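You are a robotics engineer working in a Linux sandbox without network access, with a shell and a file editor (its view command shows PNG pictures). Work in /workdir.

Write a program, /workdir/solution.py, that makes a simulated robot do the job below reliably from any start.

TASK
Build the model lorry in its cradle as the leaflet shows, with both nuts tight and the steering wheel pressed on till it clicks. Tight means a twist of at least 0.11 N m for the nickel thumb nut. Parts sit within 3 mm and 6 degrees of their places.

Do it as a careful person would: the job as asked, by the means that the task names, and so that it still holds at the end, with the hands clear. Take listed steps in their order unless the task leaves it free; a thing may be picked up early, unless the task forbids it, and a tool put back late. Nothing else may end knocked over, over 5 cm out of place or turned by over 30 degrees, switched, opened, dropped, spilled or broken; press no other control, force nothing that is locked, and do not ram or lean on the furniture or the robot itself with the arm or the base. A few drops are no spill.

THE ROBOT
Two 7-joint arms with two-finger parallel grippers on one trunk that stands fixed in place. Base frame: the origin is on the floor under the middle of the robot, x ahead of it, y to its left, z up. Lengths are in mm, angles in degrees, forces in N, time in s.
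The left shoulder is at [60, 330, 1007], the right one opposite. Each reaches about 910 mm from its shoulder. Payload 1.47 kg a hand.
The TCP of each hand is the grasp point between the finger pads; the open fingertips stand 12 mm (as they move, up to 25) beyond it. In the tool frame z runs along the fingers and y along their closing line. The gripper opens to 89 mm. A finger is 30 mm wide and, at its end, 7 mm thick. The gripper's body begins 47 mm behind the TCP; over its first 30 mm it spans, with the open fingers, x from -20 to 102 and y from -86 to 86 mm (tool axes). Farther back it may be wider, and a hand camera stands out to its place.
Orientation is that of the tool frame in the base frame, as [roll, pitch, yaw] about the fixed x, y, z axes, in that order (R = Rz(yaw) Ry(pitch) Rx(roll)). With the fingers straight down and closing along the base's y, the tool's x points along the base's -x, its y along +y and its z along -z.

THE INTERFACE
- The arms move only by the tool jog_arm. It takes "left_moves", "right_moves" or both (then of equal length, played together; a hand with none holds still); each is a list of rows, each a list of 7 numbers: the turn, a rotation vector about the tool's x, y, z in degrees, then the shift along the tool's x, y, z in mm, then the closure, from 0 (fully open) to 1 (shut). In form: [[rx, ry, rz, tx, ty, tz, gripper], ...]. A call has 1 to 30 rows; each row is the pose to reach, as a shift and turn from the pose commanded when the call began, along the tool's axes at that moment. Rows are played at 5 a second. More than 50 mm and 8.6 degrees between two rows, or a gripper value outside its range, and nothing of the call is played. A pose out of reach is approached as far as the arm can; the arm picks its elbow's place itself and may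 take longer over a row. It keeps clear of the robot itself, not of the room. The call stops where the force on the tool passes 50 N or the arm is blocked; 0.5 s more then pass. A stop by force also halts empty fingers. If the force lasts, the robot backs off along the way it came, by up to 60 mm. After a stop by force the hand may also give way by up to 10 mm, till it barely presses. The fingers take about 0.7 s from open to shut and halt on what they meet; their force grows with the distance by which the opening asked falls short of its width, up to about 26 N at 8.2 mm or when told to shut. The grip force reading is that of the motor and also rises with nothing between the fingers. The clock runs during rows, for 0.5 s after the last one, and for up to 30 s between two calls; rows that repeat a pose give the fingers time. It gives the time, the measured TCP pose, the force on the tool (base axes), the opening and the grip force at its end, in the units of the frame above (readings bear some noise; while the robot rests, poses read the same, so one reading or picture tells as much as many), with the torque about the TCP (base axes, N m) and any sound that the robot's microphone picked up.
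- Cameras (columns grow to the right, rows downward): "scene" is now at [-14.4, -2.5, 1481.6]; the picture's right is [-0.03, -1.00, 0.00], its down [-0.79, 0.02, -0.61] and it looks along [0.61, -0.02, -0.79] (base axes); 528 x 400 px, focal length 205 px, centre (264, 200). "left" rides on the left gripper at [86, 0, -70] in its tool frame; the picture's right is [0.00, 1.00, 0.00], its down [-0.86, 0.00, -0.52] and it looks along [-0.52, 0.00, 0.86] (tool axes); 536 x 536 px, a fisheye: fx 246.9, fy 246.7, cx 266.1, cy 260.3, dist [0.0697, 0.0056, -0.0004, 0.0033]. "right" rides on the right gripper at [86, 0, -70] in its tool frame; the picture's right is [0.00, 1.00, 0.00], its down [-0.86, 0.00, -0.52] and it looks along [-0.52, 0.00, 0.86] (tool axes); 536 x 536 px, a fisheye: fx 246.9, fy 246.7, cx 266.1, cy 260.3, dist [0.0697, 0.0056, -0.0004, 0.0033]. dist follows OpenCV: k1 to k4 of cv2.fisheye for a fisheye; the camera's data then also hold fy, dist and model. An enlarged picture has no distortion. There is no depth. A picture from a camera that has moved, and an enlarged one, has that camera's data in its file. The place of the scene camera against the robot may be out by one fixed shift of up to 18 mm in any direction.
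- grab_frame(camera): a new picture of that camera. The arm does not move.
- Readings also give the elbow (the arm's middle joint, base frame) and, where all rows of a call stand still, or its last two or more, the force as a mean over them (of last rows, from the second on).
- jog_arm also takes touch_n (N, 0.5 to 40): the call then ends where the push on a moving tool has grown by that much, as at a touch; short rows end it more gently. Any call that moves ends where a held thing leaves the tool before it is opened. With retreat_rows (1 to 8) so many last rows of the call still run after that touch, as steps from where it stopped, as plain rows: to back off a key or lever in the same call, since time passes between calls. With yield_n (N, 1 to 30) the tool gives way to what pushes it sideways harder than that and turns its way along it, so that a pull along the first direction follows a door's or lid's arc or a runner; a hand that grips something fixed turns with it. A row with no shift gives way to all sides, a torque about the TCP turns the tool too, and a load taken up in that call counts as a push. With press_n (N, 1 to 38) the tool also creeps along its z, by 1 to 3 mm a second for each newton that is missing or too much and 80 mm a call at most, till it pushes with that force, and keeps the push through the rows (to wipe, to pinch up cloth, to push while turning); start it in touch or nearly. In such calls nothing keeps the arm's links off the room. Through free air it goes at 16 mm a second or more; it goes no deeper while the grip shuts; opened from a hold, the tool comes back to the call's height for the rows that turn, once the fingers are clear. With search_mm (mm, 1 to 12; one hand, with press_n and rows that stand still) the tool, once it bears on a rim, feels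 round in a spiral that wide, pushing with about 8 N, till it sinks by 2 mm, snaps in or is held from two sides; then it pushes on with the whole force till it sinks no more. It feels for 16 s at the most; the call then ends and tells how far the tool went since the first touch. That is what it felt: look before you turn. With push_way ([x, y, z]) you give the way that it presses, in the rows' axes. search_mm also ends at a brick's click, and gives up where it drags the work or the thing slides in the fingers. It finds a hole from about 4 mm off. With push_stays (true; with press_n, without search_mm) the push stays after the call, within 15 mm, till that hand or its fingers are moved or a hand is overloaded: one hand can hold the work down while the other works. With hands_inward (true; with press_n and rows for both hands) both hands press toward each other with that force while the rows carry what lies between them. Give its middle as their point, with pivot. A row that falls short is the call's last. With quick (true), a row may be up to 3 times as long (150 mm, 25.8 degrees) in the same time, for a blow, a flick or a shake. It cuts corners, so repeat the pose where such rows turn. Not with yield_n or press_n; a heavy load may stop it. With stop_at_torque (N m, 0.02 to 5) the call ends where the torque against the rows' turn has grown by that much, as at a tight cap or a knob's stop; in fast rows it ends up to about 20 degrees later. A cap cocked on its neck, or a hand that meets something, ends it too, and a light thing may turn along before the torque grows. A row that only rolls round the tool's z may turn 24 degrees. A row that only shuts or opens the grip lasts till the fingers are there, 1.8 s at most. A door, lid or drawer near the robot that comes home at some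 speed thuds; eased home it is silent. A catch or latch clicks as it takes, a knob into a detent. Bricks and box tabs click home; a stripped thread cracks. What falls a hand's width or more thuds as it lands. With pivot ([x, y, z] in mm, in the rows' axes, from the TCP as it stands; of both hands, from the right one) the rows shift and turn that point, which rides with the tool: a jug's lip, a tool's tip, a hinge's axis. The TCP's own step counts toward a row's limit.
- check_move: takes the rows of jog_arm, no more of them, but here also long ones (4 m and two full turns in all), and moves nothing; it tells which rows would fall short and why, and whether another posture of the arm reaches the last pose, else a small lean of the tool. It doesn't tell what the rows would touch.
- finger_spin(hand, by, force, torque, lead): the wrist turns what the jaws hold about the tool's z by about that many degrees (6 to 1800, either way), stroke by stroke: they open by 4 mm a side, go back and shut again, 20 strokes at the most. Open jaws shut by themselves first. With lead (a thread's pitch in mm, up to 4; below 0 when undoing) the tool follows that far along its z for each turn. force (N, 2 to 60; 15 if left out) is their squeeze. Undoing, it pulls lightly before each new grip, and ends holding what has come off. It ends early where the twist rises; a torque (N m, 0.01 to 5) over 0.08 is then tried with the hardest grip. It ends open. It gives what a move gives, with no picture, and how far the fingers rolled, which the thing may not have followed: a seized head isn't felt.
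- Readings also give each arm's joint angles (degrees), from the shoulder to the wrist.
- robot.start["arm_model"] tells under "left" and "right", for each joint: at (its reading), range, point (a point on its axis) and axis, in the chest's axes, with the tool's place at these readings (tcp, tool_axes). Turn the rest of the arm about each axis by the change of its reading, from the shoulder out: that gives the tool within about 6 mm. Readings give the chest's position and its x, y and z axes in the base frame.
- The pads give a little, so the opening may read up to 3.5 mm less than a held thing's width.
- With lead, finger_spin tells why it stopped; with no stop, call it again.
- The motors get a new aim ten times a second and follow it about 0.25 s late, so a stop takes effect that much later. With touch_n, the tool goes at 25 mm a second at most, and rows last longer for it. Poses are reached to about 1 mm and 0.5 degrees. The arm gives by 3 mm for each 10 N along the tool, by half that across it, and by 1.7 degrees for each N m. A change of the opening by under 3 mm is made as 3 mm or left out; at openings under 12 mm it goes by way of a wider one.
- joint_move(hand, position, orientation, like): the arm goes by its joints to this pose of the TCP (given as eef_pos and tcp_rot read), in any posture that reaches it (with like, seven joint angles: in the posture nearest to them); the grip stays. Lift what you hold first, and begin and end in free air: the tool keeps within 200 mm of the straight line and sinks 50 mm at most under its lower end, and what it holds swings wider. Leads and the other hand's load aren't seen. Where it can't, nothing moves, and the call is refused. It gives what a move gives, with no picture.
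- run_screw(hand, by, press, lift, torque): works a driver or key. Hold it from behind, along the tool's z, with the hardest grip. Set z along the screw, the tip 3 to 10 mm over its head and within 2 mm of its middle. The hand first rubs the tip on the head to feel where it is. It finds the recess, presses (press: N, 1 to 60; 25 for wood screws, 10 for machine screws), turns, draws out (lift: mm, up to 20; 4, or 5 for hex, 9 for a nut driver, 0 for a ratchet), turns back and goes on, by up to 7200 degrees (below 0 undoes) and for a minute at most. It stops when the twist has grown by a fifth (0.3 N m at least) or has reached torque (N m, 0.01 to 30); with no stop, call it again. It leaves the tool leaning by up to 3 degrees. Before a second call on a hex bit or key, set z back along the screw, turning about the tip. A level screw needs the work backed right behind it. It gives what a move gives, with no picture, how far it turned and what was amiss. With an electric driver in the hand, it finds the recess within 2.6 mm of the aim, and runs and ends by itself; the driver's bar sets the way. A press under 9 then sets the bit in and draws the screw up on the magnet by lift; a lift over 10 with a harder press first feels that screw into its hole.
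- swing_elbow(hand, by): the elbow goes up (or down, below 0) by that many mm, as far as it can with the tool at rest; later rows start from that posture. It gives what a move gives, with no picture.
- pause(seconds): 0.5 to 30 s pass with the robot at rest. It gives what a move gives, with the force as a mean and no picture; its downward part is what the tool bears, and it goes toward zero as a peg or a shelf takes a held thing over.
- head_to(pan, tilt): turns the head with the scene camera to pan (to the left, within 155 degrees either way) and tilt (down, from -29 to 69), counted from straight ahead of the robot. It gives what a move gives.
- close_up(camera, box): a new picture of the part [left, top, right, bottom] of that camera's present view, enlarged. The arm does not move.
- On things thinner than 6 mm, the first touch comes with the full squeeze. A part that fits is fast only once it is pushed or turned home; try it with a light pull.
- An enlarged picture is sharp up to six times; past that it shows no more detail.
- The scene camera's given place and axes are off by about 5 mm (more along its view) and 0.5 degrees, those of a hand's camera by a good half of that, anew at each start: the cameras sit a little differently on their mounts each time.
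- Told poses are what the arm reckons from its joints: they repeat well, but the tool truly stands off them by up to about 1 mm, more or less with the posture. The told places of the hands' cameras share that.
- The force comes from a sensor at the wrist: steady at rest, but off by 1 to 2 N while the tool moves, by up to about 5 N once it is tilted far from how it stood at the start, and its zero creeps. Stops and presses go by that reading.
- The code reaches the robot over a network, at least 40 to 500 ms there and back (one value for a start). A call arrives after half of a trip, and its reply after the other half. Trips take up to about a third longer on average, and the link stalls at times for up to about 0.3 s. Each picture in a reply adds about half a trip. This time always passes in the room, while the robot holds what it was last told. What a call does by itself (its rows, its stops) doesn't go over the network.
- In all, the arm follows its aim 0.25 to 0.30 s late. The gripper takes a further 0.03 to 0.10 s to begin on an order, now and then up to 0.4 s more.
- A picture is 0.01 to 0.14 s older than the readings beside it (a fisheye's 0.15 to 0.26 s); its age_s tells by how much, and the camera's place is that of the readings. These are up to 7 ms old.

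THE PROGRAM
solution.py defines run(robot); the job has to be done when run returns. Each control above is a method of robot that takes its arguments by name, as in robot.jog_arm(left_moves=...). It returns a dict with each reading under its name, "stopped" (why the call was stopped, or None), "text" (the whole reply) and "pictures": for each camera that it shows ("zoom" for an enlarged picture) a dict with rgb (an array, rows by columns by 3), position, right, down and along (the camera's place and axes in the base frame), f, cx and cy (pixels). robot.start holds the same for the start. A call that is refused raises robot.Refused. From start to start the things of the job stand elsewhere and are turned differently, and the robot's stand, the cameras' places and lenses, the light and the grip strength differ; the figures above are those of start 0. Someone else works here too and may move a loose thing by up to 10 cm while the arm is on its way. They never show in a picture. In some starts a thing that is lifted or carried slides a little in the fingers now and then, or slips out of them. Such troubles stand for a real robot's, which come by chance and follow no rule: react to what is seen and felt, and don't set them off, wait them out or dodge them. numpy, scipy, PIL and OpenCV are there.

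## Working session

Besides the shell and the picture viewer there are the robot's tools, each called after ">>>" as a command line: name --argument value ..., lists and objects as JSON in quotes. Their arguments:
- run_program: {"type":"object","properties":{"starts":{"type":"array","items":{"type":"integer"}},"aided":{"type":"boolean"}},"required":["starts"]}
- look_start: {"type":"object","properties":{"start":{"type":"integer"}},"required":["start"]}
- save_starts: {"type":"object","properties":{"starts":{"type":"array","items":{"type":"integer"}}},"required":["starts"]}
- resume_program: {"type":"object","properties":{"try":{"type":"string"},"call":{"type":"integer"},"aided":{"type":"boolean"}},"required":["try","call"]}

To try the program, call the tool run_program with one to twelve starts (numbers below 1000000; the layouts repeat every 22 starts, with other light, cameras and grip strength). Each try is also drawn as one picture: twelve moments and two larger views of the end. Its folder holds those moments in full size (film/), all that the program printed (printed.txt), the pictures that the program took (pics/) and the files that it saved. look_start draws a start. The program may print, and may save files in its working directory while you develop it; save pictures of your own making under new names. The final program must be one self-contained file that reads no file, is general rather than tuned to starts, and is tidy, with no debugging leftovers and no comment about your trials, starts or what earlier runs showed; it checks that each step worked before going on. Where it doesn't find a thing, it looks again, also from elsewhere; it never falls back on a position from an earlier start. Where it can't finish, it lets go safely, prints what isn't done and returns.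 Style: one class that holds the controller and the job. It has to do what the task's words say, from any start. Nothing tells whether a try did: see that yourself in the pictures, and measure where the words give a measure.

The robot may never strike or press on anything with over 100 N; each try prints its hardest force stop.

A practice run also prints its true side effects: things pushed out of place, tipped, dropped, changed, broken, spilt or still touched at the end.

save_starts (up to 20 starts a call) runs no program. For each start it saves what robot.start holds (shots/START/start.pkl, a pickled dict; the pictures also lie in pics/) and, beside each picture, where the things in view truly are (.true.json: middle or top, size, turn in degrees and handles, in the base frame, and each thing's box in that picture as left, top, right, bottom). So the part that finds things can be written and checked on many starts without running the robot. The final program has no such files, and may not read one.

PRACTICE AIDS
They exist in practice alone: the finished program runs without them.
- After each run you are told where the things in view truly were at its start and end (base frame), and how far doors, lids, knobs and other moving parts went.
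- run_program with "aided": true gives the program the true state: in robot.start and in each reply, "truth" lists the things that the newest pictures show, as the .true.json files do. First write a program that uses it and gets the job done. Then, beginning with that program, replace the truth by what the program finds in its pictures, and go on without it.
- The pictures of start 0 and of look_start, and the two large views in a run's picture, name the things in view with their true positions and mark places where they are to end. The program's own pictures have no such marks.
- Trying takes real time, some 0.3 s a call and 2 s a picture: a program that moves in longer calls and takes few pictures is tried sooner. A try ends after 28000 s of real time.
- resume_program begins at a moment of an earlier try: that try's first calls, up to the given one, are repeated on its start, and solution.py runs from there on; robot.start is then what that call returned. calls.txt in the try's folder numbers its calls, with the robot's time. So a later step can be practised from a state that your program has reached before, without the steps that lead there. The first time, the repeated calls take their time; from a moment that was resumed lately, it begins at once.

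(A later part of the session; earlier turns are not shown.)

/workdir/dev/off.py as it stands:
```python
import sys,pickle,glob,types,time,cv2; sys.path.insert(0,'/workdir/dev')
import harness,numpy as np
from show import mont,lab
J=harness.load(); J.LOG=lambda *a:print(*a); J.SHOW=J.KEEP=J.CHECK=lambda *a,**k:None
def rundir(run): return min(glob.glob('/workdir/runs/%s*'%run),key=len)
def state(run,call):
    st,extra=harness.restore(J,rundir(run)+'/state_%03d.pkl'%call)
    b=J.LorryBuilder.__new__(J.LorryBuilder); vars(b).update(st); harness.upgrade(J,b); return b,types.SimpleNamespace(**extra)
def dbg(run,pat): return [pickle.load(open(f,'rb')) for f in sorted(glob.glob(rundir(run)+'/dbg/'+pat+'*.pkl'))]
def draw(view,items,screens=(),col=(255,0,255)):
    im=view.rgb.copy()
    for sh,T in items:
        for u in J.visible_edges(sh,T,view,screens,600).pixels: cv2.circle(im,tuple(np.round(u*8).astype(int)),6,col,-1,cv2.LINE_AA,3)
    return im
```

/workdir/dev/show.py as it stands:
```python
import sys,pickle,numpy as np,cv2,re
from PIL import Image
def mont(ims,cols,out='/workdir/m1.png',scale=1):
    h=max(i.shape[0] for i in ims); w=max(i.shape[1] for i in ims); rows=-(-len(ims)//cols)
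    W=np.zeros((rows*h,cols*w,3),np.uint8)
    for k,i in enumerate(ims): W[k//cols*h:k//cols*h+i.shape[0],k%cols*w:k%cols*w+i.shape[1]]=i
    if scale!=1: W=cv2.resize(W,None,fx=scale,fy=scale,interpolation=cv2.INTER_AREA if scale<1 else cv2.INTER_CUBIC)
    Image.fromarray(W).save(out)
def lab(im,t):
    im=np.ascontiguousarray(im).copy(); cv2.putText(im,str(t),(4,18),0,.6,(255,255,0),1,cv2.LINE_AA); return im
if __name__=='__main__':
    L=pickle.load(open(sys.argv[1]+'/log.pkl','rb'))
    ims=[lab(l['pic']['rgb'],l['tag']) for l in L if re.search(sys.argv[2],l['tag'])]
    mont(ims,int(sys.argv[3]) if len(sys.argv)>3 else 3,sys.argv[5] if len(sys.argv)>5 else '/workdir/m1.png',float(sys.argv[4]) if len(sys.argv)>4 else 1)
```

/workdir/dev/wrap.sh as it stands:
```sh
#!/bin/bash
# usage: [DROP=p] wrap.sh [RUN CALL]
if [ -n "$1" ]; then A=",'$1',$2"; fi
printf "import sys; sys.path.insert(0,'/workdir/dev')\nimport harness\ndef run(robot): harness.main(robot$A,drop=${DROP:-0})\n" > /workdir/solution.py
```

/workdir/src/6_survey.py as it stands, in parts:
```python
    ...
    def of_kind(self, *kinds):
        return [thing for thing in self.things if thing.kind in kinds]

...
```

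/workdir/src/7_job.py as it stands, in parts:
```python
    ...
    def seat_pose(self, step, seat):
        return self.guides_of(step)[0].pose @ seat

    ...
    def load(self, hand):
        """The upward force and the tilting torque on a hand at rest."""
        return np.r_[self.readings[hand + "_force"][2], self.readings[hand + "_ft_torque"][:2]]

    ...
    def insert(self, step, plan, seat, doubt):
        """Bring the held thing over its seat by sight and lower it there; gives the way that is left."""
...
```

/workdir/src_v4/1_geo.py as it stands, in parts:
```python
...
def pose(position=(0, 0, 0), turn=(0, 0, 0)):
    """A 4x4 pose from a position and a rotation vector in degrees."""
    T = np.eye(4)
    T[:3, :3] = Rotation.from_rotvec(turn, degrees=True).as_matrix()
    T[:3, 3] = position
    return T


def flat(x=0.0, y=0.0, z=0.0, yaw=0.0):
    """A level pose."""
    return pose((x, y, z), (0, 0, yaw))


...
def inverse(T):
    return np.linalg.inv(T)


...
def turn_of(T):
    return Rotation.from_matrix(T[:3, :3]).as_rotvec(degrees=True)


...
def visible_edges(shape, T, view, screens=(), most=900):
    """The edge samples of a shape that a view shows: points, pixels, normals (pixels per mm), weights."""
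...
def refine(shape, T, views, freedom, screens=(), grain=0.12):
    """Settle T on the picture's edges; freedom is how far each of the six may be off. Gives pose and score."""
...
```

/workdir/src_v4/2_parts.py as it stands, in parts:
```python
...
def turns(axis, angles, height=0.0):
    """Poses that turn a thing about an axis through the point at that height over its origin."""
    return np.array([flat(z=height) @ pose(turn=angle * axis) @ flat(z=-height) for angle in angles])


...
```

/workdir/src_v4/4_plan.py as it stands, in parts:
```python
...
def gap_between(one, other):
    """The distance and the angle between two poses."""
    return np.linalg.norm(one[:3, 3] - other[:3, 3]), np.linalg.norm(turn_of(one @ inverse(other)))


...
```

View /workdir/m1.png

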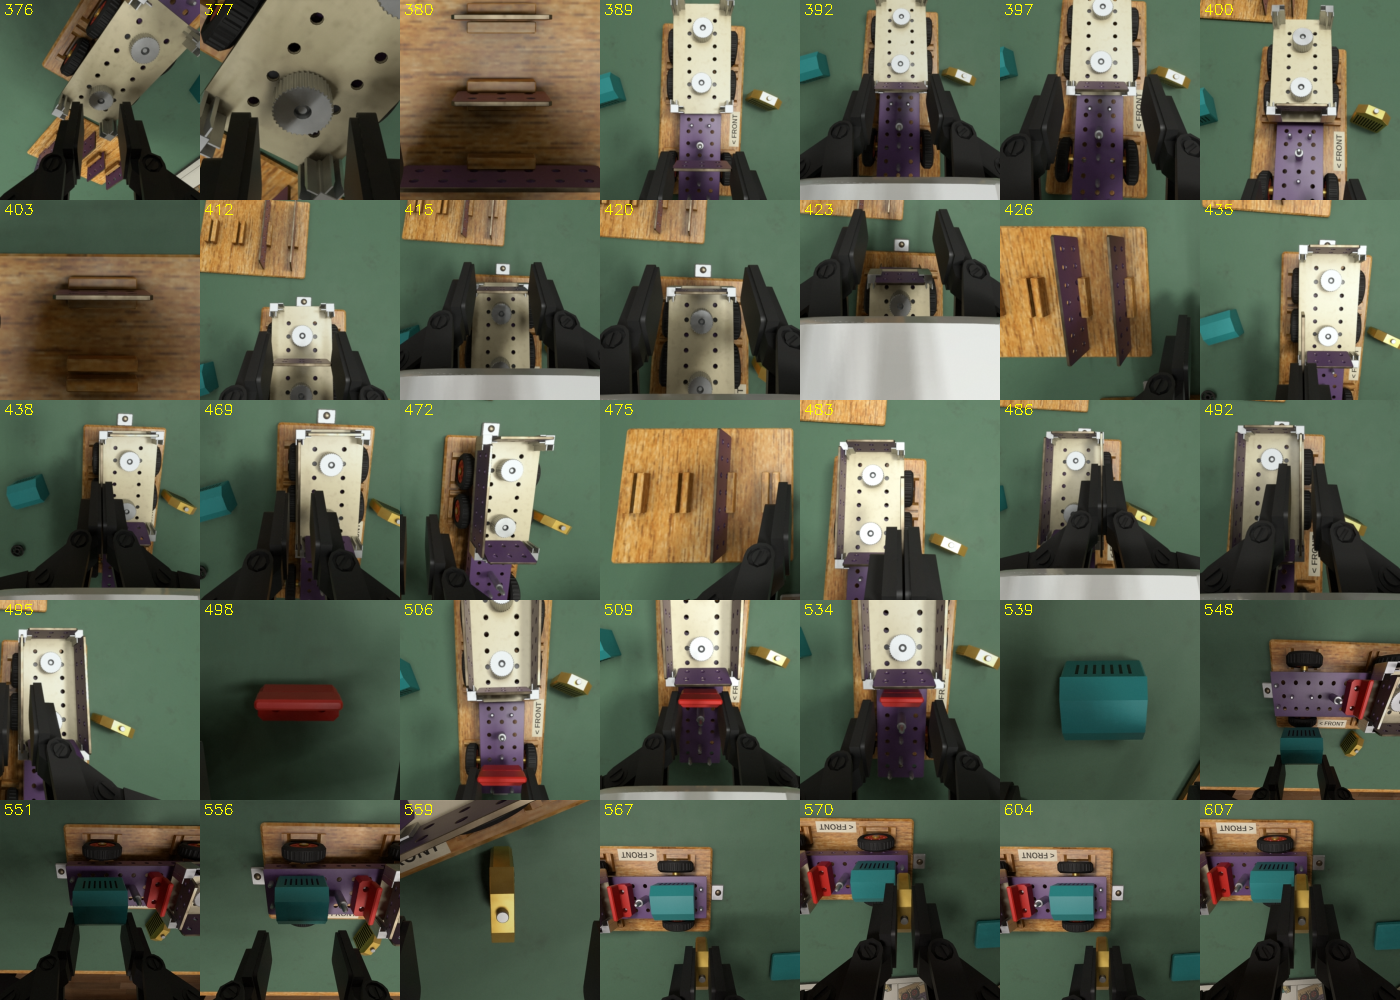

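```bash
cd /workdir && python3 - <<'E'
import cv2,numpy as np
t=[cv2.putText(cv2.resize(cv2.imread('runs/067_start5006/pics/%d_zoom.png'%n),(466,466)),str(n),(3,14),0,0.5,(0,255,255),1) for n in (397,400,412,423,435,506)]
cv2.imwrite('m1.png',np.vstack([np.hstack(t[:3]),np.hstack(t[3:])]))
E
python3 dev/ev.py 063_start212 330 420 | grep -i "end board" | head; sed -n '/^def bed_shape/,/^def /p' src/2_parts.py
```

```text
332 refit end board [0.82 0.82 0.82] [-1.33 0.4 -0.07] -0.06
332 plan end board (right, c2.4 w1, tip, [0, 0, 21], [-68.97, -0, 0], [0.34, -0, 0], goal 0 room 14.1) 
349 placed end board [0.75 0.74 0.72 0.66]
352 placed end board [0.73 0.73 0.73 0.73]
352 plan end board (right, c2.7 w1, tip, [0, 0, 21], [-68.91, -0, -0], [0.29, -0, 0], goal 0 room 14.1) 
355 refit end board [0.45 0.8 0.8] [-1.5 0.42 -0.04] -0.0
355 plan end board (right, c2.4 w1, tip, [0, 0, 21], [-68.91, -0, 0], [0.29, -0, 0], goal 0 room 14.1) 
def bed_shape():
    post = [box(47.7, 55, 21.7, 29, 10, 26)]
    for inset in (0, 5):
        post += [box(43.1, 47.7, 28.5 - inset, 28.8 - inset, 10, 26),
                 box(54.5 - inset, 54.8 - inset, 17.1, 21.7, 10, 26)]
    holes = [(circle(PITCH * i, PITCH * j, z, 2, 12), normal) for z, normal in ((10, UP), (8.5, -UP))
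             for i in range(-3, 4) for j in (-1, 1)]
    holes += [(circle(x, 0, 10, 2.7, 12), UP) for x in (-26, 26)]
    bearers = mirrored([box(18, 34, -22, 22, 0, 8.5)], "x")
    return make_shape([box(-55, 55, -29, 29, 8.5, 10), *bearers, *mirrored(post, "x", "y")], holes=holes)


def nut_shape():
```

View /workdir/m1.png

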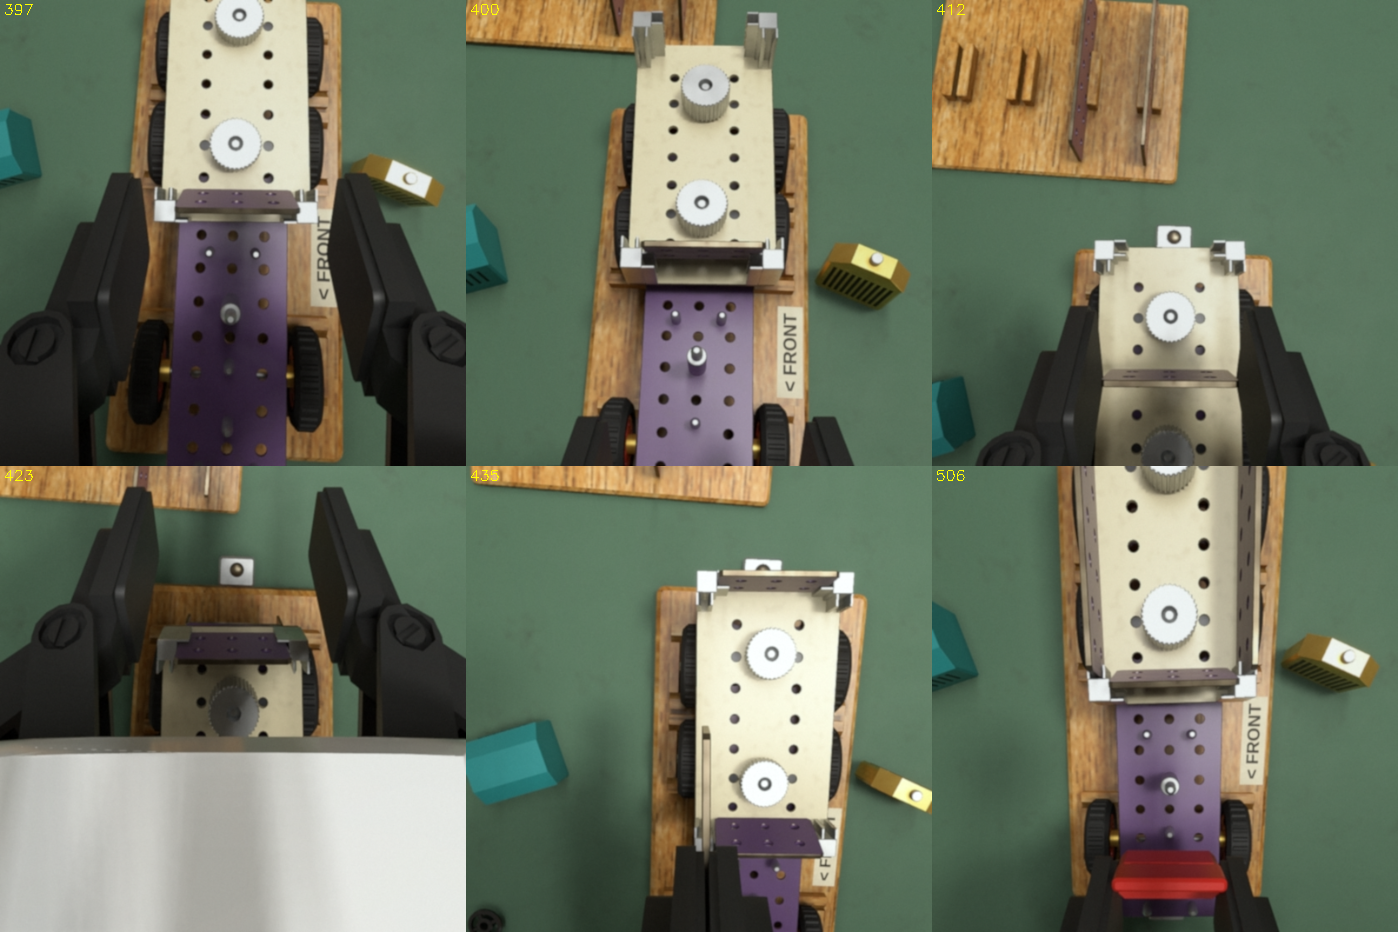

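```bash
cd /workdir && DROP=0 dev/wrap.sh && cat dev/sum.py; sed -n '/^def sits/,/^def /p' src/3_see.py; sed -n 1,45p dev/harness.py; sed -n '/^def main/,$p' dev/harness.py
```

```text
import sys,glob,re
for run in sorted(glob.glob('/workdir/runs/%s*'%sys.argv[1])):
    L=open(run+'/log.txt').read().splitlines(); out=[]; n=0; sides=0; kind=''
    for l in L:
        m=re.match(r'(\d+) \d+/\d+ ',l)
        if m:
            n=int(m[1])
            if 'left the tool' in l: out.append('%d SLIP %s'%(n,kind))
            if 'out of reach' in l: out.append('%d REACH '%n+l.split('arm can')[1][4:90])
            continue
        l=re.sub(r' +',' ',l).strip()
        if l.startswith('plan'): kind=re.match(r"plan ([a-z ]+)",l)[1].strip()
        if l.startswith('plan') and l.endswith('None'): out.append('%d noplan %s'%(n,kind)) if not out or 'noplan' not in out[-1] else 0
        if l.startswith('side ('): sides+=1
        if l.startswith('down'):
            if sides>2 or float(l.split()[1])>1.2: out.append('%d %s sides %d left %s'%(n,kind,sides,l.split()[1]))
            sides=0
        if 'SLID' in l: out.append('%d slid %s %s'%(n,kind,l.split()[1]))
        if l.startswith('SETBACK'): out.append('%d %s'%(n,l))
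        if l.startswith('press') and 'snap' not in l: out.append('%d %s'%(n,l))
        if l.startswith(('lorry','refit','placed')):
            sc=max(map(float,re.findall(r"\d\.\d*",re.match(r"[a-z ]+(\[[^\]]*\]|\S+)",l)[1])),default=0)
            if sc<0.45: out.append('%d low %s %s %.2f'%(n,l[:6],kind,sc))
    print(run.split('/')[-1],n,'calls |','; '.join(out)[:int(sys.argv[2]) if len(sys.argv)>2 else 900],'|',L[-1][:60])
def sits(kind, T, goal):
    """Whether a thing at T is on a goal: not beside it, not turned, and nowhere too high."""
    error = min(inverse(goal) @ T @ kind.alike, key=lambda offset: np.linalg.norm(turn_of(offset)))
    shifts = moved(error, kind.shape.corners) - kind.shape.corners
    LOG('   sits', error[:3, 3], turn_of(error), 'aside %.1f rise %.1f' % (np.linalg.norm(shifts[:, :2].mean(0)), shifts[:, 2].max()))
    return radius_of(shifts.mean(0)) < 2.2 and np.linalg.norm(turn_of(error)) < 9 and shifts[:, 2].max() < 1.8


def leads_in(view, kind, top, ignored):
import os,sys,glob,types,time,pickle,numpy as np
sys.path.insert(0,'/workdir/dev')
np.set_printoptions(suppress=True,linewidth=250,precision=2)
def load():
    src=''.join(open(f).read() for f in sorted(glob.glob('/workdir/src/*.py')))
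    m=types.ModuleType('job'); import linecache; linecache.cache['job.py']=(len(src),None,src.splitlines(True),'job.py')
    exec(compile(src,'job.py','exec'),m.__dict__); return m
class Spy:
    b=None
    def __init__(s,r):
        s.r=r; s.start=r.start; s.Refused=r.Refused; s.out=open('log.txt','w',buffering=1); s.n=0; s.t0=time.time()
    def truth(s): return getattr(s,'__dict__').get('last',{}).get('truth')
    def log(s,*a): print(*a,file=s.out)
    def __getattr__(s,name):
        def f(**k):
            t=time.time(); s.n+=1
            try: r=getattr(s.r,name)(**k)
            except Exception as e: s.log(s.n,name,'REFUSED',e); raise
            h=k.get('hand') or k.get('camera') or ('left' if 'left_moves' in k else 'right' if 'right_moves' in k else getattr(s,'h','right')); s.h=h; s.last=r
            opt={a:b for a,b in k.items() if 'moves' not in a and a not in('hand','camera','position','orientation','like')}
            if h+'_eef_pos' in r:
                extra={a:b for a,b in r.items() if not a.startswith(('left_','right_','chest','head','stopped in')) and 'joints allow' not in a and a not in('t','text','stopped','pictures','truth')}
                s.log(s.n,'%.0f/%.0f'%(time.time()-s.t0,r['t']),name[:5],h[0],len(k.get(h+'_moves',[])),opt or '',r[h+'_eef_pos'],r[h+'_tcp_rot'],'w',r[h+'_gripper_width'],'F',r[h+'_force'],np.round(r[h+'_joint angles']).astype(int).tolist(),(r['stopped'] or '')[:70],extra or '')
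            if getattr(s,'b',None) is not None and s.b.held is not None and r.get('pictures') and r.get('truth'):
                Ti=np.linalg.inv(s.b.tool(h)); c=[(Ti@np.r_[t['centre'],1],t) for t in r['truth'] if s.b.held.kind.name in t['name'] and 'centre' in t]
                if c: p,t=min(c,key=lambda x:np.linalg.norm(x[0])); s.log('   truth in hand',p[:3],'tilt',t.get('tilt'))
            elif name=='check_move': s.log(s.n,'check',r['text'][:200])
            if 'left the tool' in (r.get('stopped') or '') and os.path.exists('/workdir/dev/ABORT'): print('SLIP',s.b.held and s.b.held.kind.name,s.n); s.r.pause(seconds=1); raise RuntimeError('slip')
            return r
        return f
def hooks(J,spy):
    import cv2,os
    J.LOG=spy.log; os.makedirs('dbg',exist_ok=True)
    def SHOW(tag,view,items,*info,screens=()):
        ims=[]
        for v in view if isinstance(view,list) else [view]:
            im=v.rgb.copy()
            for sh,T in items:
                for u in J.visible_edges(sh,T,v,screens,500).pixels: cv2.circle(im,tuple(np.round(u*8).astype(int)),6,(255,0,255),-1,cv2.LINE_AA,3)
            ims.append(cv2.resize(im,(536,536)))
        im=np.hstack(ims)
        cv2.putText(im,f'{spy.n} {tag}',(4,18),0,.6,(255,255,0),1,cv2.LINE_AA)
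        cv2.imwrite(f'dbg/{spy.n:03d}_{tag.replace(" ","_")}.jpg',im[...,::-1]); spy.log('  ',tag,*[np.round(x,2).tolist() if tag[:6]=='search' else np.round(x,2) for x in info])
        if tag[:5] not in('lorry','locat'): pickle.dump((slim(view),[T for _,T in items]),open(f'dbg/{spy.n:03d}_{tag.replace(" ","_")}.pkl','wb'))
    J.SHOW=SHOW
def main(robot,run=None,call=0,then=None,drop=0):
    import traceback
    J=load(); spy=Spy(robot); hooks(J,spy); extra=None
    if run:
        st,extra=restore(J,min(glob.glob('/workdir/runs/%s*/state_%03d.pkl'%(run,call)),key=len))
        b=J.LorryBuilder.__new__(J.LorryBuilder); vars(b).update(st); b.robot=spy; spy.n=call
        upgrade(J,b)
    else: b=J.LorryBuilder(spy)
    def CHECK(loc={}):
        save(J,({k:v for k,v in vars(b).items() if k!='robot' and not callable(v)},{k:v for k,v in loc.items() if k in('step','plan','seat')}),'state_%03d.pkl'%spy.n)
    J.CHECK=CHECK; spy.b=b; log=J.LOG; row=[0,0]
    def LOG(*a):
        log(*a)
        if a[0]=='SETBACK':
            if not isinstance(a[1],J.Setback): log(traceback.format_exc()); print('EXC inside',repr(a[1])[:200])
            n=sum(t.done for t in b.things); row[:]=[row[0]+1 if n==row[1] else 1,n]
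            if row[0]>7: raise RuntimeError('stuck')
    J.LOG=LOG
    class Fresh:
        def __contains__(s,i): return not any(i==id(t) for t in located)
    located=[]; fresh=Fresh(); loc=J.locate
    J.locate=lambda *a: (located.append(loc(*a)),located[-1])[1]
    if drop: inject(J,b,spy,lambda th:drop if th.score!=th.score or id(th) in fresh else drop/5,int.from_bytes(os.urandom(4),"little"))
    try: then(J,b,types.SimpleNamespace(**extra)) if then else b.run()
    except Exception as e: spy.log(traceback.format_exc()); print('EXC',repr(e)[:200])
```

>>> run_program --starts '[5006]' --aided true

```text
start 5006: the program ran to its end; ended at 1097 s after 616 calls; force stops 0; side effects: none; picture: runs/068_start5006/film.png
truly, at the start (base frame, mm): wheel set middle [360.0, 33.0, 759.0], turned -158.0 degrees; wheel set middle [495.0, 72.0, 759.0], turned -42.0 degrees; wheel set middle [433.0, 89.0, 759.0], turned -130.0 degrees; lorry chassis middle [486.0, -80.0, 767.0], turned -45.0 degrees; brass radiator middle [584.0, -79.0, 757.0], turned -67.0 degrees; teal bonnet middle [726.0, 56.0, 755.0], turned 63.0 degrees; red seat middle [606.0, 179.0, 753.0], turned 33.0 degrees; cream cab middle [578.0, 333.0, 769.0], turned 102.0 degrees; teal cab roof middle [542.0, 218.0, 747.0], turned -131.0 degrees; load bed middle [734.0, -256.0, 753.0], turned -71.0 degrees; side board middle [782.0, -149.0, 758.0], turned -47.0 degrees; side board middle [808.0, -124.0, 758.0], turned -47.0 degrees; end board middle [835.0, -99.0, 758.0], turned -47.0 degrees; end board middle [861.0, -75.0, 758.0], turned -47.0 degrees; steering wheel middle [676.0, 140.0, 744.0], turned -20.0 degrees; nickel thumb nut middle [641.0, -133.0, 745.0],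 turned 142.0 degrees
truly, at the end (base frame, mm): wheel set middle [647.0, -35.0, 769.0], turned -45.0 degrees; wheel set middle [677.0, -65.0, 769.0], turned -45.0 degrees; wheel set middle [580.0, 31.0, 769.0], turned -45.0 degrees; lorry chassis middle [629.0, -17.0, 789.0], turned -45.0 degrees; brass radiator middle [562.0, 51.0, 802.0], turned -45.0 degrees; teal bonnet middle [580.0, 32.0, 800.0], turned 135.0 degrees; red seat middle [616.0, -3.0, 798.0], turned -45.0 degrees; cream cab middle [608.0, 5.0, 808.0], turned -45.0 degrees; teal cab roof middle [609.0, 4.0, 838.0], turned 135.0 degrees; load bed middle [663.0, -51.0, 798.0], turned -44.0 degrees; side board middle [681.0, -31.0, 809.0], turned -44.0 degrees; side board middle [645.0, -70.0, 809.0], turned -44.0 degrees; end board middle [629.0, -18.0, 808.0], turned -134.0 degrees; end board middle [701.0, -87.0, 809.0], turned -134.0 degrees; steering wheel middle [602.0, 10.0, 812.0], turned 56.0 degrees; nickel thumb nut middle [645.0, -32.0, 800.0], turned -174.0 degrees
Setback: the fingers missed the nut.
The lorry is built.
```

```bash
cd /workdir && n=$(grep -n "plan end board" runs/068_start5006/log.txt | head -1 | cut -d: -f1); sed -n "$n,+75p" runs/068_start5006/log.txt | sed -e 's/array//g' -e 's/  */ /g' | grep -v close | cut -c1-190 | head -62
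```

```text
plan end board ('right', 'c14.5 w41', 'tip', ([-0. , 10.79, -1.14]), ([42.81, 40. , -0. ]), ([-42.83, 40. , 0. ]), 'goal 0 room 13.7')
plan end board ('right', 'c11.8 w41', 'tip', ([ 0. , -0.54, 21.07]), ([42.81, 30. , -0. ]), ([-42.83, 30. , 0. ]), 'goal 1 room 10.9')
338 354/659 jog_a r 2 [680.7, -68.6, 849.3] [179.9, 0.1, 169.0] w 24.7 F [0.1, 0.1, -0.4] [4, 52, 32, 65, -27, 69, -134] 
339 356/664 jog_a r 23 [826.7, -107.7, 831.3] [-179.9, -29.9, 43.0] w 64.7 F [-0.4, 0.2, -0.3] [4, 62, 19, 56, 0, 37, -34] 
 refit end board [0.64 0.64 0.64] [0.65 0.57 0. ] 0.37
plan end board ('right', 'c11.4 w41', 'tip', ([ 0. , -0.54, 21.07]), ([43.18, 30. , -0. ]), ([-42.83, 30. , 0. ]), 'goal 1 room 10.5')
341 358/667 jog_a r 2 [826.6, -107.6, 831.2] [-179.9, -29.9, 43.0] w 64.7 F [-0.1, 0.2, -0.4] [4, 62, 18, 56, 0, 37, -34] 
342 359/669 jog_a r 5 [826.5, -107.4, 809.1] [-179.9, -29.9, 43.0] w 55.6 F [-0.2, 0.3, -0.2] [4, 65, 18, 56, 0, 35, -35] 
343 359/670 jog_a r 2 {'touch_n': 3} [826.5, -107.3, 793.3] [-180.0, -29.9, 43.0] w 55.6 F [-0.1, 0.2, -0.3] [4, 66, 18, 56, 0, 34, -35] 
344 359/672 jog_a r 4 {'touch_n': 3} [826.4, -107.4, 786.4] [-180.0, -29.9, 43.0] w 55.6 F [-0.3, 0.2, -0.3] [4, 67, 18, 55, 0, 34, -35] 
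345 360/673 jog_a r 2 [826.4, -107.4, 786.4] [-180.0, -29.9, 43.0] w 42.1 F [-0.2, 0.3, -0.1] [4, 67, 18, 55, 0, 34, -35] 
grasp [ 0.45 0.21 -0.12] [ 0.09 0.1 -0.16] 42.1
346 361/674 jog_a r 2 [826.9, -107.8, 810.2] [-179.9, -29.9, 43.0] w 42.1 F [-0.2, 0.2, -0.5] [4, 64, 18, 56, 0, 36, -35] 
347 363/678 jog_a r 18 [582.7, 24.3, 869.3] [179.9, -29.7, -42.8] w 42.1 F [0.0, -0.1, 0.0] [66, 39, -30, 89, -14, 54, 93] 
 truth in hand [-4.1 -0.29 29.72] tilt 0
 kept 0.6
 apparent 3.88 SLID
 hand end board [0.83] [-7.67 -0.01 -1.52] [ 0. -13.33 -0.01]
 lorry 0.51 [ 0.02 -0.3 0.75] [ 0.02 0.02 -0.12]
error [ 31.54 -29.05] [ -9.25 -10.02 0.03]
349 364/680 jog_a r 2 [582.7, 24.2, 869.3] [179.9, -29.7, -42.8] w 42.1 F [0.0, -0.1, 0.0] [66, 39, -30, 89, -14, 54, 93] 
350 365/682 jog_a r 6 [614.8, -4.7, 857.1] [-179.6, -43.4, -43.2] w 42.1 F [0.2, -0.1, 0.5] [70, 45, -37, 90, -24, 50, 101] 
 truth in hand [-4.82 0.46 30.03] tilt 14
 kept 0.72
 hand end board [0.72] [ 0.11 -0.01 0.04] [ 0.01 0.01 -0.01]
 lorry 0.47 [-0.13 -0.25 0.16] [0. 0.01 0.16]
error [-0.71 -0.3 ] [-0.23 0.29 0.18]
352 367/683 jog_a r 2 [613.6, -4.9, 856.2] [179.9, -43.0, -42.9] w 42.1 F [0.1, -0.2, 0.1] [70, 45, -37, 90, -24, 51, 101] 
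hover [ 0.49 -0.1 ] [-0.16 -0.28 0.15]
353 370/688 jog_a r 20 {'touch_n': 2} [614.3, -4.3, 837.0] [180.0, -43.0, -42.9] w 42.1 F [0.3, -0.2, 0.5] [70, 47, -36, 90, -23, 49, 102] 
down -0.4 [ 0.21 0.7 -0.07]
354 370/689 jog_a r 2 [614.3, -4.5, 837.0] [179.9, -43.0, -42.9] w 49.9 F [0.2, -0.1, 0.4] [70, 47, -36, 90, -23, 49, 102] 
355 371/690 jog_a r 2 [613.9, -4.6, 868.9] [180.0, -43.0, -42.9] w 49.9 F [0.3, -0.2, 0.4] [70, 44, -37, 89, -24, 52, 100] 
 lorry 0.64 [ 0.41 -0.15 0.28] [-0. -0. -0.16]
 placed end board [0.74 0.68 0.72 0.7 ]
 sits [-0. 0.65 -0.15] [-0.2 0. -0.14] aside 0.7 rise -0.2
357 372/692 jog_a r 2 [613.9, -4.7, 868.5] [179.9, -43.0, -42.9] w 49.9 F [0.1, -0.3, 0.4] [70, 44, -37, 89, -24, 52, 100] 
358 372/694 jog_a r 6 [642.7, -32.5, 854.4] [179.9, -43.0, -42.9] w 49.9 F [0.0, 0.1, 0.1] [66, 46, -37, 89, -24, 48, 98] 
 lorry 0.61 [-0.1 0.01 0.16] [ 0.01 -0. 0.05]
 placed end board [0.6 0.54 0.53 0.46]
 sits [-0.23 0.86 -0.85] [ 0.07 0.07 -0.14] aside 0.9 rise -0.8
 sits [-0.23 0.86 -0.85] [ 0.07 0.07 -0.14] aside 0.9 rise -0.8
plan end board ('right', 'c14.4 w41', 'tip', ([-0. , 10.79, -1.14]), ([42.81, 40. , -0. ]), ([-42.9, 40. , 0. ]), 'goal 0 room 13.7')
360 375/696 jog_a r 2 [642.7, -32.5, 854.4] [179.9, -43.0, -42.9] w 49.9 F [-0.1, 0.1, 0.2] [66, 46, -37, 89, -24, 48, 98] 
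361 376/701 jog_a r 21 [857.7, -78.1, 836.3] [-179.9, -40.0, 43.0] w 64.7 F [-0.4, 0.1, -0.3] [4, 70, 25, 48, 0, 30, -38] 
 refit end board [0.55 0.55 0.55] [0.73 0.58 0.01] 0.38
plan end board ('right', 'c14.1 w41', 'tip', ([-0. , 10.79, -1.14]), ([43.2, 40. , -0. ]), ([-42.9, 40. , 0. ]), 'goal 0 room 13.7')
363 378/703 jog_a r 2 [857.7, -78.1, 836.5] [-179.9, -40.0, 43.0] w 64.7 F [-0.2, 0.2, -0.2] [4, 70, 25, 48, 0, 30, -37] 
364 378/705 jog_a r 5 [858.1, -77.7, 807.6] [-179.9, -40.0, 43.1] w 54.9 F [-0.5, 0.1, -0.9] [4, 74, 25, 46, 0, 29, -39] 
365 379/706 jog_a r 2 {'touch_n': 3} [858.8, -78.5, 798.8] [-179.9, -40.0, 43.0] w 54.9 F [-0.4, 0.2, -0.4] [4, 75, 25, 45, 0, 28, -39] 
366 379/708 jog_a r 4 {'touch_n': 3} [858.3, -78.5, 790.9] [-179.9, -40.0, 43.0] w 54.9 F [-0.5, 0.0, -0.6] [4, 76, 25, 44, 0, 28, -39] 
367 380/709 jog_a r 2 [858.3, -78.5, 791.0] [-179.9, -40.0, 43.0] w 42.1 F [-0.3, 0.0, -0.4] [4, 76, 25, 44, 0, 28, -39] 
grasp [ 0.64 -0.25 -0.25] [ 0.03 -0. -0.15] 42.1
368 381/710 jog_a r 2 [858.7, -78.3, 815.9] [-179.9, -40.0, 43.0] w 42.1 F [-0.2, 0.4, -0.9] [4, 73, 25, 46, 0, 30, -38] 
369 383/715 jog_a r 20 [664.4, -52.2, 862.4] [179.9, -40.1, -42.8] w 42.1 F [-0.1, 0.0, 0.0] [60, 45, -34, 87, -22, 47, 93] 
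 truth in hand [-18.72 0.04 28.31] tilt 0
 kept 0.59
 hand end board [0.59] [-0.48 0.24 -0.15] [-0. 0.03 -0. ]
 lorry 0.61 [-0.58 0.19 -0.56] [0. 0. 0.05]
error [ 33.28 -30.51] [0.05 0.07 0.08]
371 384/716 jog_a r 2 [665.2, -52.4, 868.5] [-180.0, -40.1, -42.8] w 42.1 F [-0.2, -0.2, 0.1] [60, 44, -34, 87, -22, 48, 93] 
372 385/718 jog_a r 6 [697.0, -82.0, 862.6] [179.9, -40.1, -42.8] w 42.1 F [-0.2, -0.2, 0.1] [55, 47, -34, 84, -21, 45, 90] 
```

```bash
cd /workdir && ls runs/068_start5006/dbg | grep -E "^3[45][0-9]" ; python3 - <<'E'
import cv2,numpy as np,glob,pickle
d='runs/068_start5006/dbg/'
t=[];u=[]
for f in ('348_hand_end_board','351_hand_end_board','356_placed_end_board','359_placed_end_board'):
    v,Ts=pickle.load(open(d+f+'.pkl','rb')); im=cv2.imread(d+f+'.jpg'); raw=v.rgb[...,::-1]
    ys,xs=np.nonzero((im[30:,:,0]>230)&(im[30:,:,1]<60)&(im[30:,:,2]>230)); cx,cy=int(xs.mean()),int(ys.mean())+30
    raw=cv2.resize(raw,(536,536))
    for L,i in((t,im),(u,raw)): L.append(cv2.resize(i[max(cy-45,0):cy+45,cx-110:cx+110],(700,286),interpolation=cv2.INTER_CUBIC))
cv2.imwrite('m1.png',np.hstack([np.vstack(t),np.vstack(u)]))
E
```

```text
340_refit_end_board.jpg
340_refit_end_board.pkl
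348_hand_end_board.jpg
348_hand_end_board.pkl
348_lorry.jpg
351_hand_end_board.jpg
351_hand_end_board.pkl
351_lorry.jpg
356_lorry.jpg
356_placed_end_board.jpg
356_placed_end_board.pkl
359_lorry.jpg
359_placed_end_board.jpg
359_placed_end_board.pkl
```

View /workdir/m1.png

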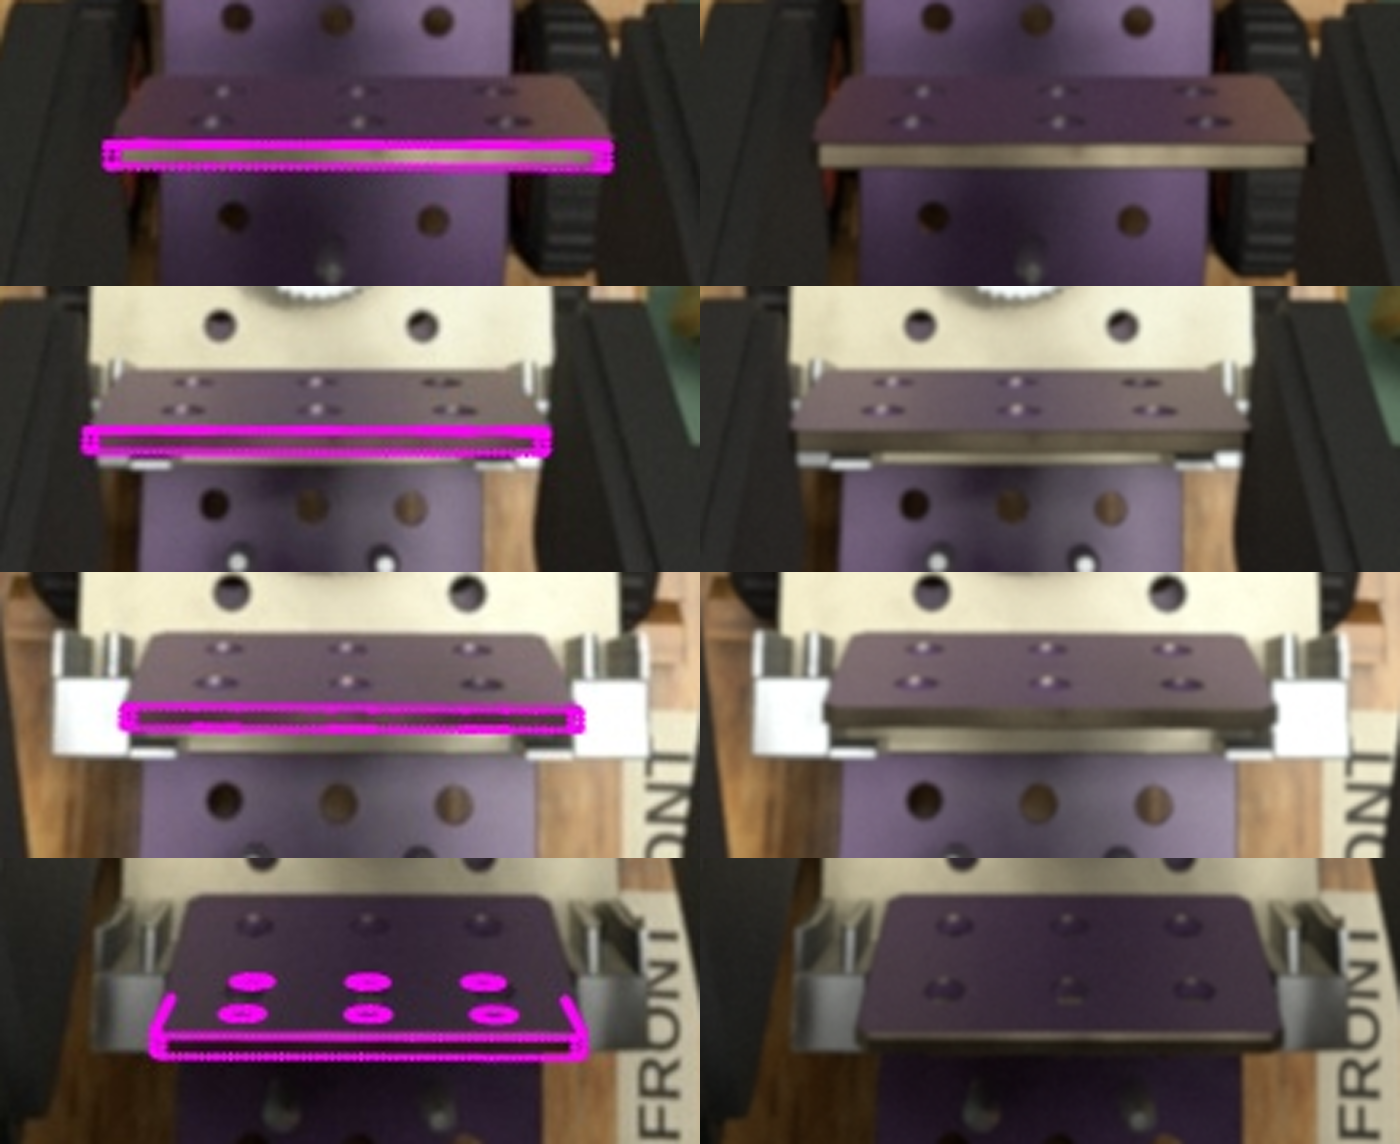

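```bash
cd /workdir && sed -n '/^def visible_edges/,/^def search/p;/^def refine/,$p' src/1_geo.py; grep -l handcases dev/*.py; ls runs/*/dbg/*_hand_*board.pkl | wc -l;  ls runs/*/dbg/*_hand_*.pkl | wc -l
```

```text
def visible_edges(shape, T, view, screens=(), most=900):
    """The edge samples of a shape that a view shows: points, pixels, normals (pixels per mm), weights."""
    eye = view.pose[:3, 3]
    towards = moved(inverse(T), eye) - shape.points
    front_a, front_b = (shape.side_a * towards).sum(1) > 0, (shape.side_b * towards).sum(1) > 0
    weight = np.where(front_a != front_b, 1.0, front_a * shape.crease) * shape.span
    index = np.flatnonzero(weight > 0)
    points = moved(T, shape.points[index])
    pixels = project(view, points)
    inside = ((pixels > 3) & (pixels < np.array(view.rgb.shape[1::-1]) - 4)).all(1)
    index, points, pixels = index[inside], points[inside], pixels[inside]
    keep = np.flatnonzero(~hidden(points, eye, [(shape, T), *screens, *view.screens]))
    keep = keep[np.linspace(0, len(keep) - 1, min(len(keep), most)).astype(int)]
    index, points, pixels = index[keep], points[keep], pixels[keep]
    across = np.cross(shape.along[index] @ T[:3, :3].T, points - eye)
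    length = np.linalg.norm(across, axis=1) + 1e-9
    across /= length[:, None]
    tangent = project(view, points + 0.01 * shape.along[index] @ T[:3, :3].T) - pixels
    tangent /= np.linalg.norm(tangent, axis=1, keepdims=True) + 1e-12
    normal = tangent[:, ::-1] * [1, -1]
    normal *= ((project(view, points + 0.01 * across) - pixels) * normal).sum(1, keepdims=True) * 100
    weight = weight[index] * length / np.linalg.norm(points - eye, axis=1)
    return SimpleNamespace(points=points, pixels=pixels, across=across, normal=normal, weight=weight, index=index)


def edge_strength(view, edges, offsets):
    """Colour contrast (0 to 1) across each edge sample at the given offsets in mm."""
    if not len(edges.points):
        return np.zeros((0, len(offsets)), np.float32)
    pitch = (offsets[1] - offsets[0]) * np.median(np.linalg.norm(edges.normal, axis=1))
    blur = max(0.8, 0.7 * pitch)
    image = cv2.GaussianBlur(view.rgb.astype(np.float32), (0, 0), blur)
    unit = edges.normal / (np.linalg.norm(edges.normal, axis=1, keepdims=True) + 1e-9)
    spots = edges.pixels[:, None] + offsets[:, None] * edges.normal[:, None]

    def sample(shift):
        maps = [(spots + (shift * unit + side * unit[:, ::-1] * [1, -1])[:, None]).astype(np.float32)
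                for side in (-2 * blur, 0, 2 * blur)]
        return sum(cv2.remap(image, m, None, cv2.INTER_LINEAR, borderMode=cv2.BORDER_REPLICATE) for m in maps) / 3

    ahead, behind = sample(blur), sample(-blur)
    step, level = ahead - behind, (ahead + behind) / 2 + 12
    brightness = level.mean(2, keepdims=True)
    shade = step.mean(2, keepdims=True) / brightness
    tint = (step - shade * level) / brightness
    contrast = shade[..., 0] ** 2 + 3 * (tint ** 2).sum(2)
    if view.mask is None:
        return np.sqrt(contrast)
    return np.sqrt(contrast) * cv2.remap(view.mask, spots.astype(np.float32), None, cv2.INTER_LINEAR)


def edge_rows(shape, T, views, screens, offsets, most=900):
    """Contrast profiles of all visible samples, their weights and how they move with the pose."""
    found = [visible_edges(shape, T, view, screens, most) for view in views]
    contrast = np.vstack([edge_strength(view, edges, offsets) for view, edges in zip(views, found)])
    across = np.vstack([edges.across for edges in found])
    lever = np.vstack([edges.points for edges in found]) - T[:3, 3]
    slopes = np.hstack([across, np.radians(np.cross(lever, across))])
    return contrast, np.concatenate([edges.weight for edges in found]), slopes, found


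def saturated(contrast):
    return contrast ** 2 / (contrast ** 2 + 0.1 ** 2)


def search(shape, T, views, reach, screens=(), pitch=0.5):
def refine(shape, T, views, freedom, screens=(), grain=0.12):
    """Settle T on the picture's edges; freedom is how far each of the six may be off. Gives pose and score."""
    stiffness, offsets = 1 / (np.asarray(freedom, float) + 1e-6) ** 2, np.arange(-16, 17) * grain
    total, score = np.zeros(6), 0.0
    for widths in ((6, 5, 4, 3), (3, 2.5, 2, 2, 2)):
        contrast, weight, slopes, _ = edge_rows(shape, T, views, screens, offsets)
        if len(weight) < 8:
            return T, 0.0
        places, worth = peaks_of(contrast, offsets)
        step = np.zeros(6)
        for width in np.repeat(widths, 2):
            target, merit = nearest_peaks(places, worth, slopes @ step, width * grain)
            trust = weight * merit / (6 * grain) ** 2
            pull = slopes.T @ (trust * target) - stiffness * total
            step = np.linalg.solve(slopes.T * trust @ slopes + np.diag(stiffness), pull)
        T, total, score = nudged(T, step), total + step, np.average(merit, weights=weight)
    return T, score


def best_fit(fits):
    """Of pairs of a pose and a score, the one with the highest score."""
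    return max(fits, key=lambda fit: fit[1])


def apparent_gap(shape, one, other, view):
    """How far apart, in mm, the edges of a shape appear in a view at two poses."""
    edges = visible_edges(shape, one, view)
    shifts = ((moved(other @ inverse(one), edges.points) - edges.points) * edges.across).sum(1)
    return np.sqrt((edges.weight * shifts ** 2).sum() / (edges.weight.sum() + 1e-9))
dev/t5.py
dev/t6.py
805
3335
```

```bash
cd /workdir && ls runs/068_start5006/state_3[3-6]*; cat > /tmp/t3.py <<'E'
import sys; sys.path.insert(0,'/workdir/dev')
from off import *
from scipy.spatial import cKDTree
b,ex=state('068_start5006',352)
kind=J.END_BOARD; sh=kind.shape
V=[dbg('068_start5006',n)[0] for n in('356_placed','359_placed')]
views=[v for v,_ in V]; goal=b.seat_pose(ex.step,ex.seat)
bed=b.of_kind(J.BED)[0]; sc=[(t.kind.shape,t.pose) for t in b.things if t is not b.held and J.gap_between(t.pose,goal)[0]<180]
def amt(T,view,sc=()):
    e=J.visible_edges(sh,T,view,sc,9000); r=0.45*np.median(np.linalg.norm(e.normal,axis=1))
    return e.weight.sum(),(e.weight/cKDTree(e.pixels).query_ball_point(e.pixels,r,return_length=True)).sum()
for vs in ([views[0]],[views[1]],views):
  print('views',len(vs))
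  for name,g in [('goal',goal)]+[('tilt%d'%a,goal@J.turns(J.AHEAD,[a],28)[0]) for a in(-14,-8,8,14)]+[('shift%d'%a,goal@J.flat(0,a)) for a in(-4,4)]:
    T,_=J.refine(sh,g,vs,(1.5,)*6,sc,0.3); T,s=J.refine(sh,T,vs,(1,)*6,sc,0.15); e=J.inverse(goal)@T
    print(name,round(s,2),e[:3,3].round(1),J.turn_of(e).round(1),np.round([amt(T,v,sc) for v in vs]).tolist())
v,Ts=dbg('068_start5006','348_hand')[0]; T=Ts[0]
before=T.copy(); before[:3,:3]=J.pose(turn=(0,13.33,0))[:3,:3]@T[:3,:3]; before[:3,3]-=(-7.67,-0.01,-1.52)
print(amt(T,v),amt(before,v))
E
python3 /tmp/t3.py
```

```text
runs/068_start5006/state_337.pkl
runs/068_start5006/state_352.pkl
runs/068_start5006/state_359.pkl
views 1
goal 0.7 [-0.3 -0.8  0. ] [-0.2 -0.1 -0.2] [[214.0, 92.0]]
tilt-14 0.36 [-0.  -7.5  0.7] [-14.1   0.   -0.2] [[225.0, 180.0]]
tilt-8 0.72 [-0.3 -1.6  0. ] [-1.9 -0.1 -0. ] [[204.0, 96.0]]
tilt8 0.6 [-0.3  1.2 -0. ] [ 4.2 -0.1 -0.3] [[216.0, 157.0]]
tilt14 0.61 [-0.5  8.9  2. ] [20.  -0.  -0.2] [[236.0, 186.0]]
shift-4 0.7 [-0.1 -0.8 -0.2] [-0.1 -0.  -0.2] [[214.0, 92.0]]
shift4 0.45 [-0.1  3.3 -0. ] [ 0.7 -0.1 -0.5] [[160.0, 107.0]]
views 1
goal 0.35 [-0.3  0.2 -0.3] [-1.8 -0.2 -0.1] [[189.0, 146.0]]
tilt-14 0.74 [-0.3 -5.6  0.4] [-14.6  -0.1   0.1] [[204.0, 91.0]]
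tilt-8 0.72 [-0.3 -5.5  0.4] [-14.3  -0.2   0.1] [[204.0, 94.0]]
tilt8 0.39 [-0.6  5.9  0.7] [9.5 0.1 0.2] [[241.0, 188.0]]
tilt14 0.69 [-0.3  9.   0.8] [16.3 -0.1 -0. ] [[251.0, 192.0]]
shift-4 0.38 [ 1.7 -5.6  0.5] [-0.5  0.7 -0.2] [[217.0, 170.0]]
shift4 0.32 [-0.4  3.   0.3] [ 0.7 -0.1 -0.2] [[228.0, 175.0]]
views 2
goal 0.54 [-0.3 -1.6 -5.6] [-1.9 -0.2 -0.2] [[154.0, 87.0], [160.0, 115.0]]
tilt-14 0.44 [-0.4 -7.8 -4.4] [-15.    0.1  -0.3] [[227.0, 181.0], [204.0, 91.0]]
tilt-8 0.51 [-0.6 -5.5  0.4] [-13.7   0.2  -0.2] [[226.0, 180.0], [204.0, 118.0]]
tilt8 0.47 [-0.3  2.2 -5.8] [ 6.1 -0.2 -0.2] [[156.0, 111.0], [162.0, 117.0]]
tilt14 0.7 [-0.4  9.   0.9] [16.3  0.1 -0.2] [[230.0, 182.0], [251.0, 193.0]]
shift-4 0.31 [ 1.7 -5.2  1.7] [-5.1  0.5  0. ] [[215.0, 142.0], [209.0, 167.0]]
shift4 0.61 [-0.5  1.2 -0.7] [ 0.2  0.2 -0.2] [[157.0, 85.0], [158.0, 114.0]]
(np.float64(215.97269066514812), np.float64(91.95047258050135)) (np.float64(226.26077708516482), np.float64(179.02224088210085))
```

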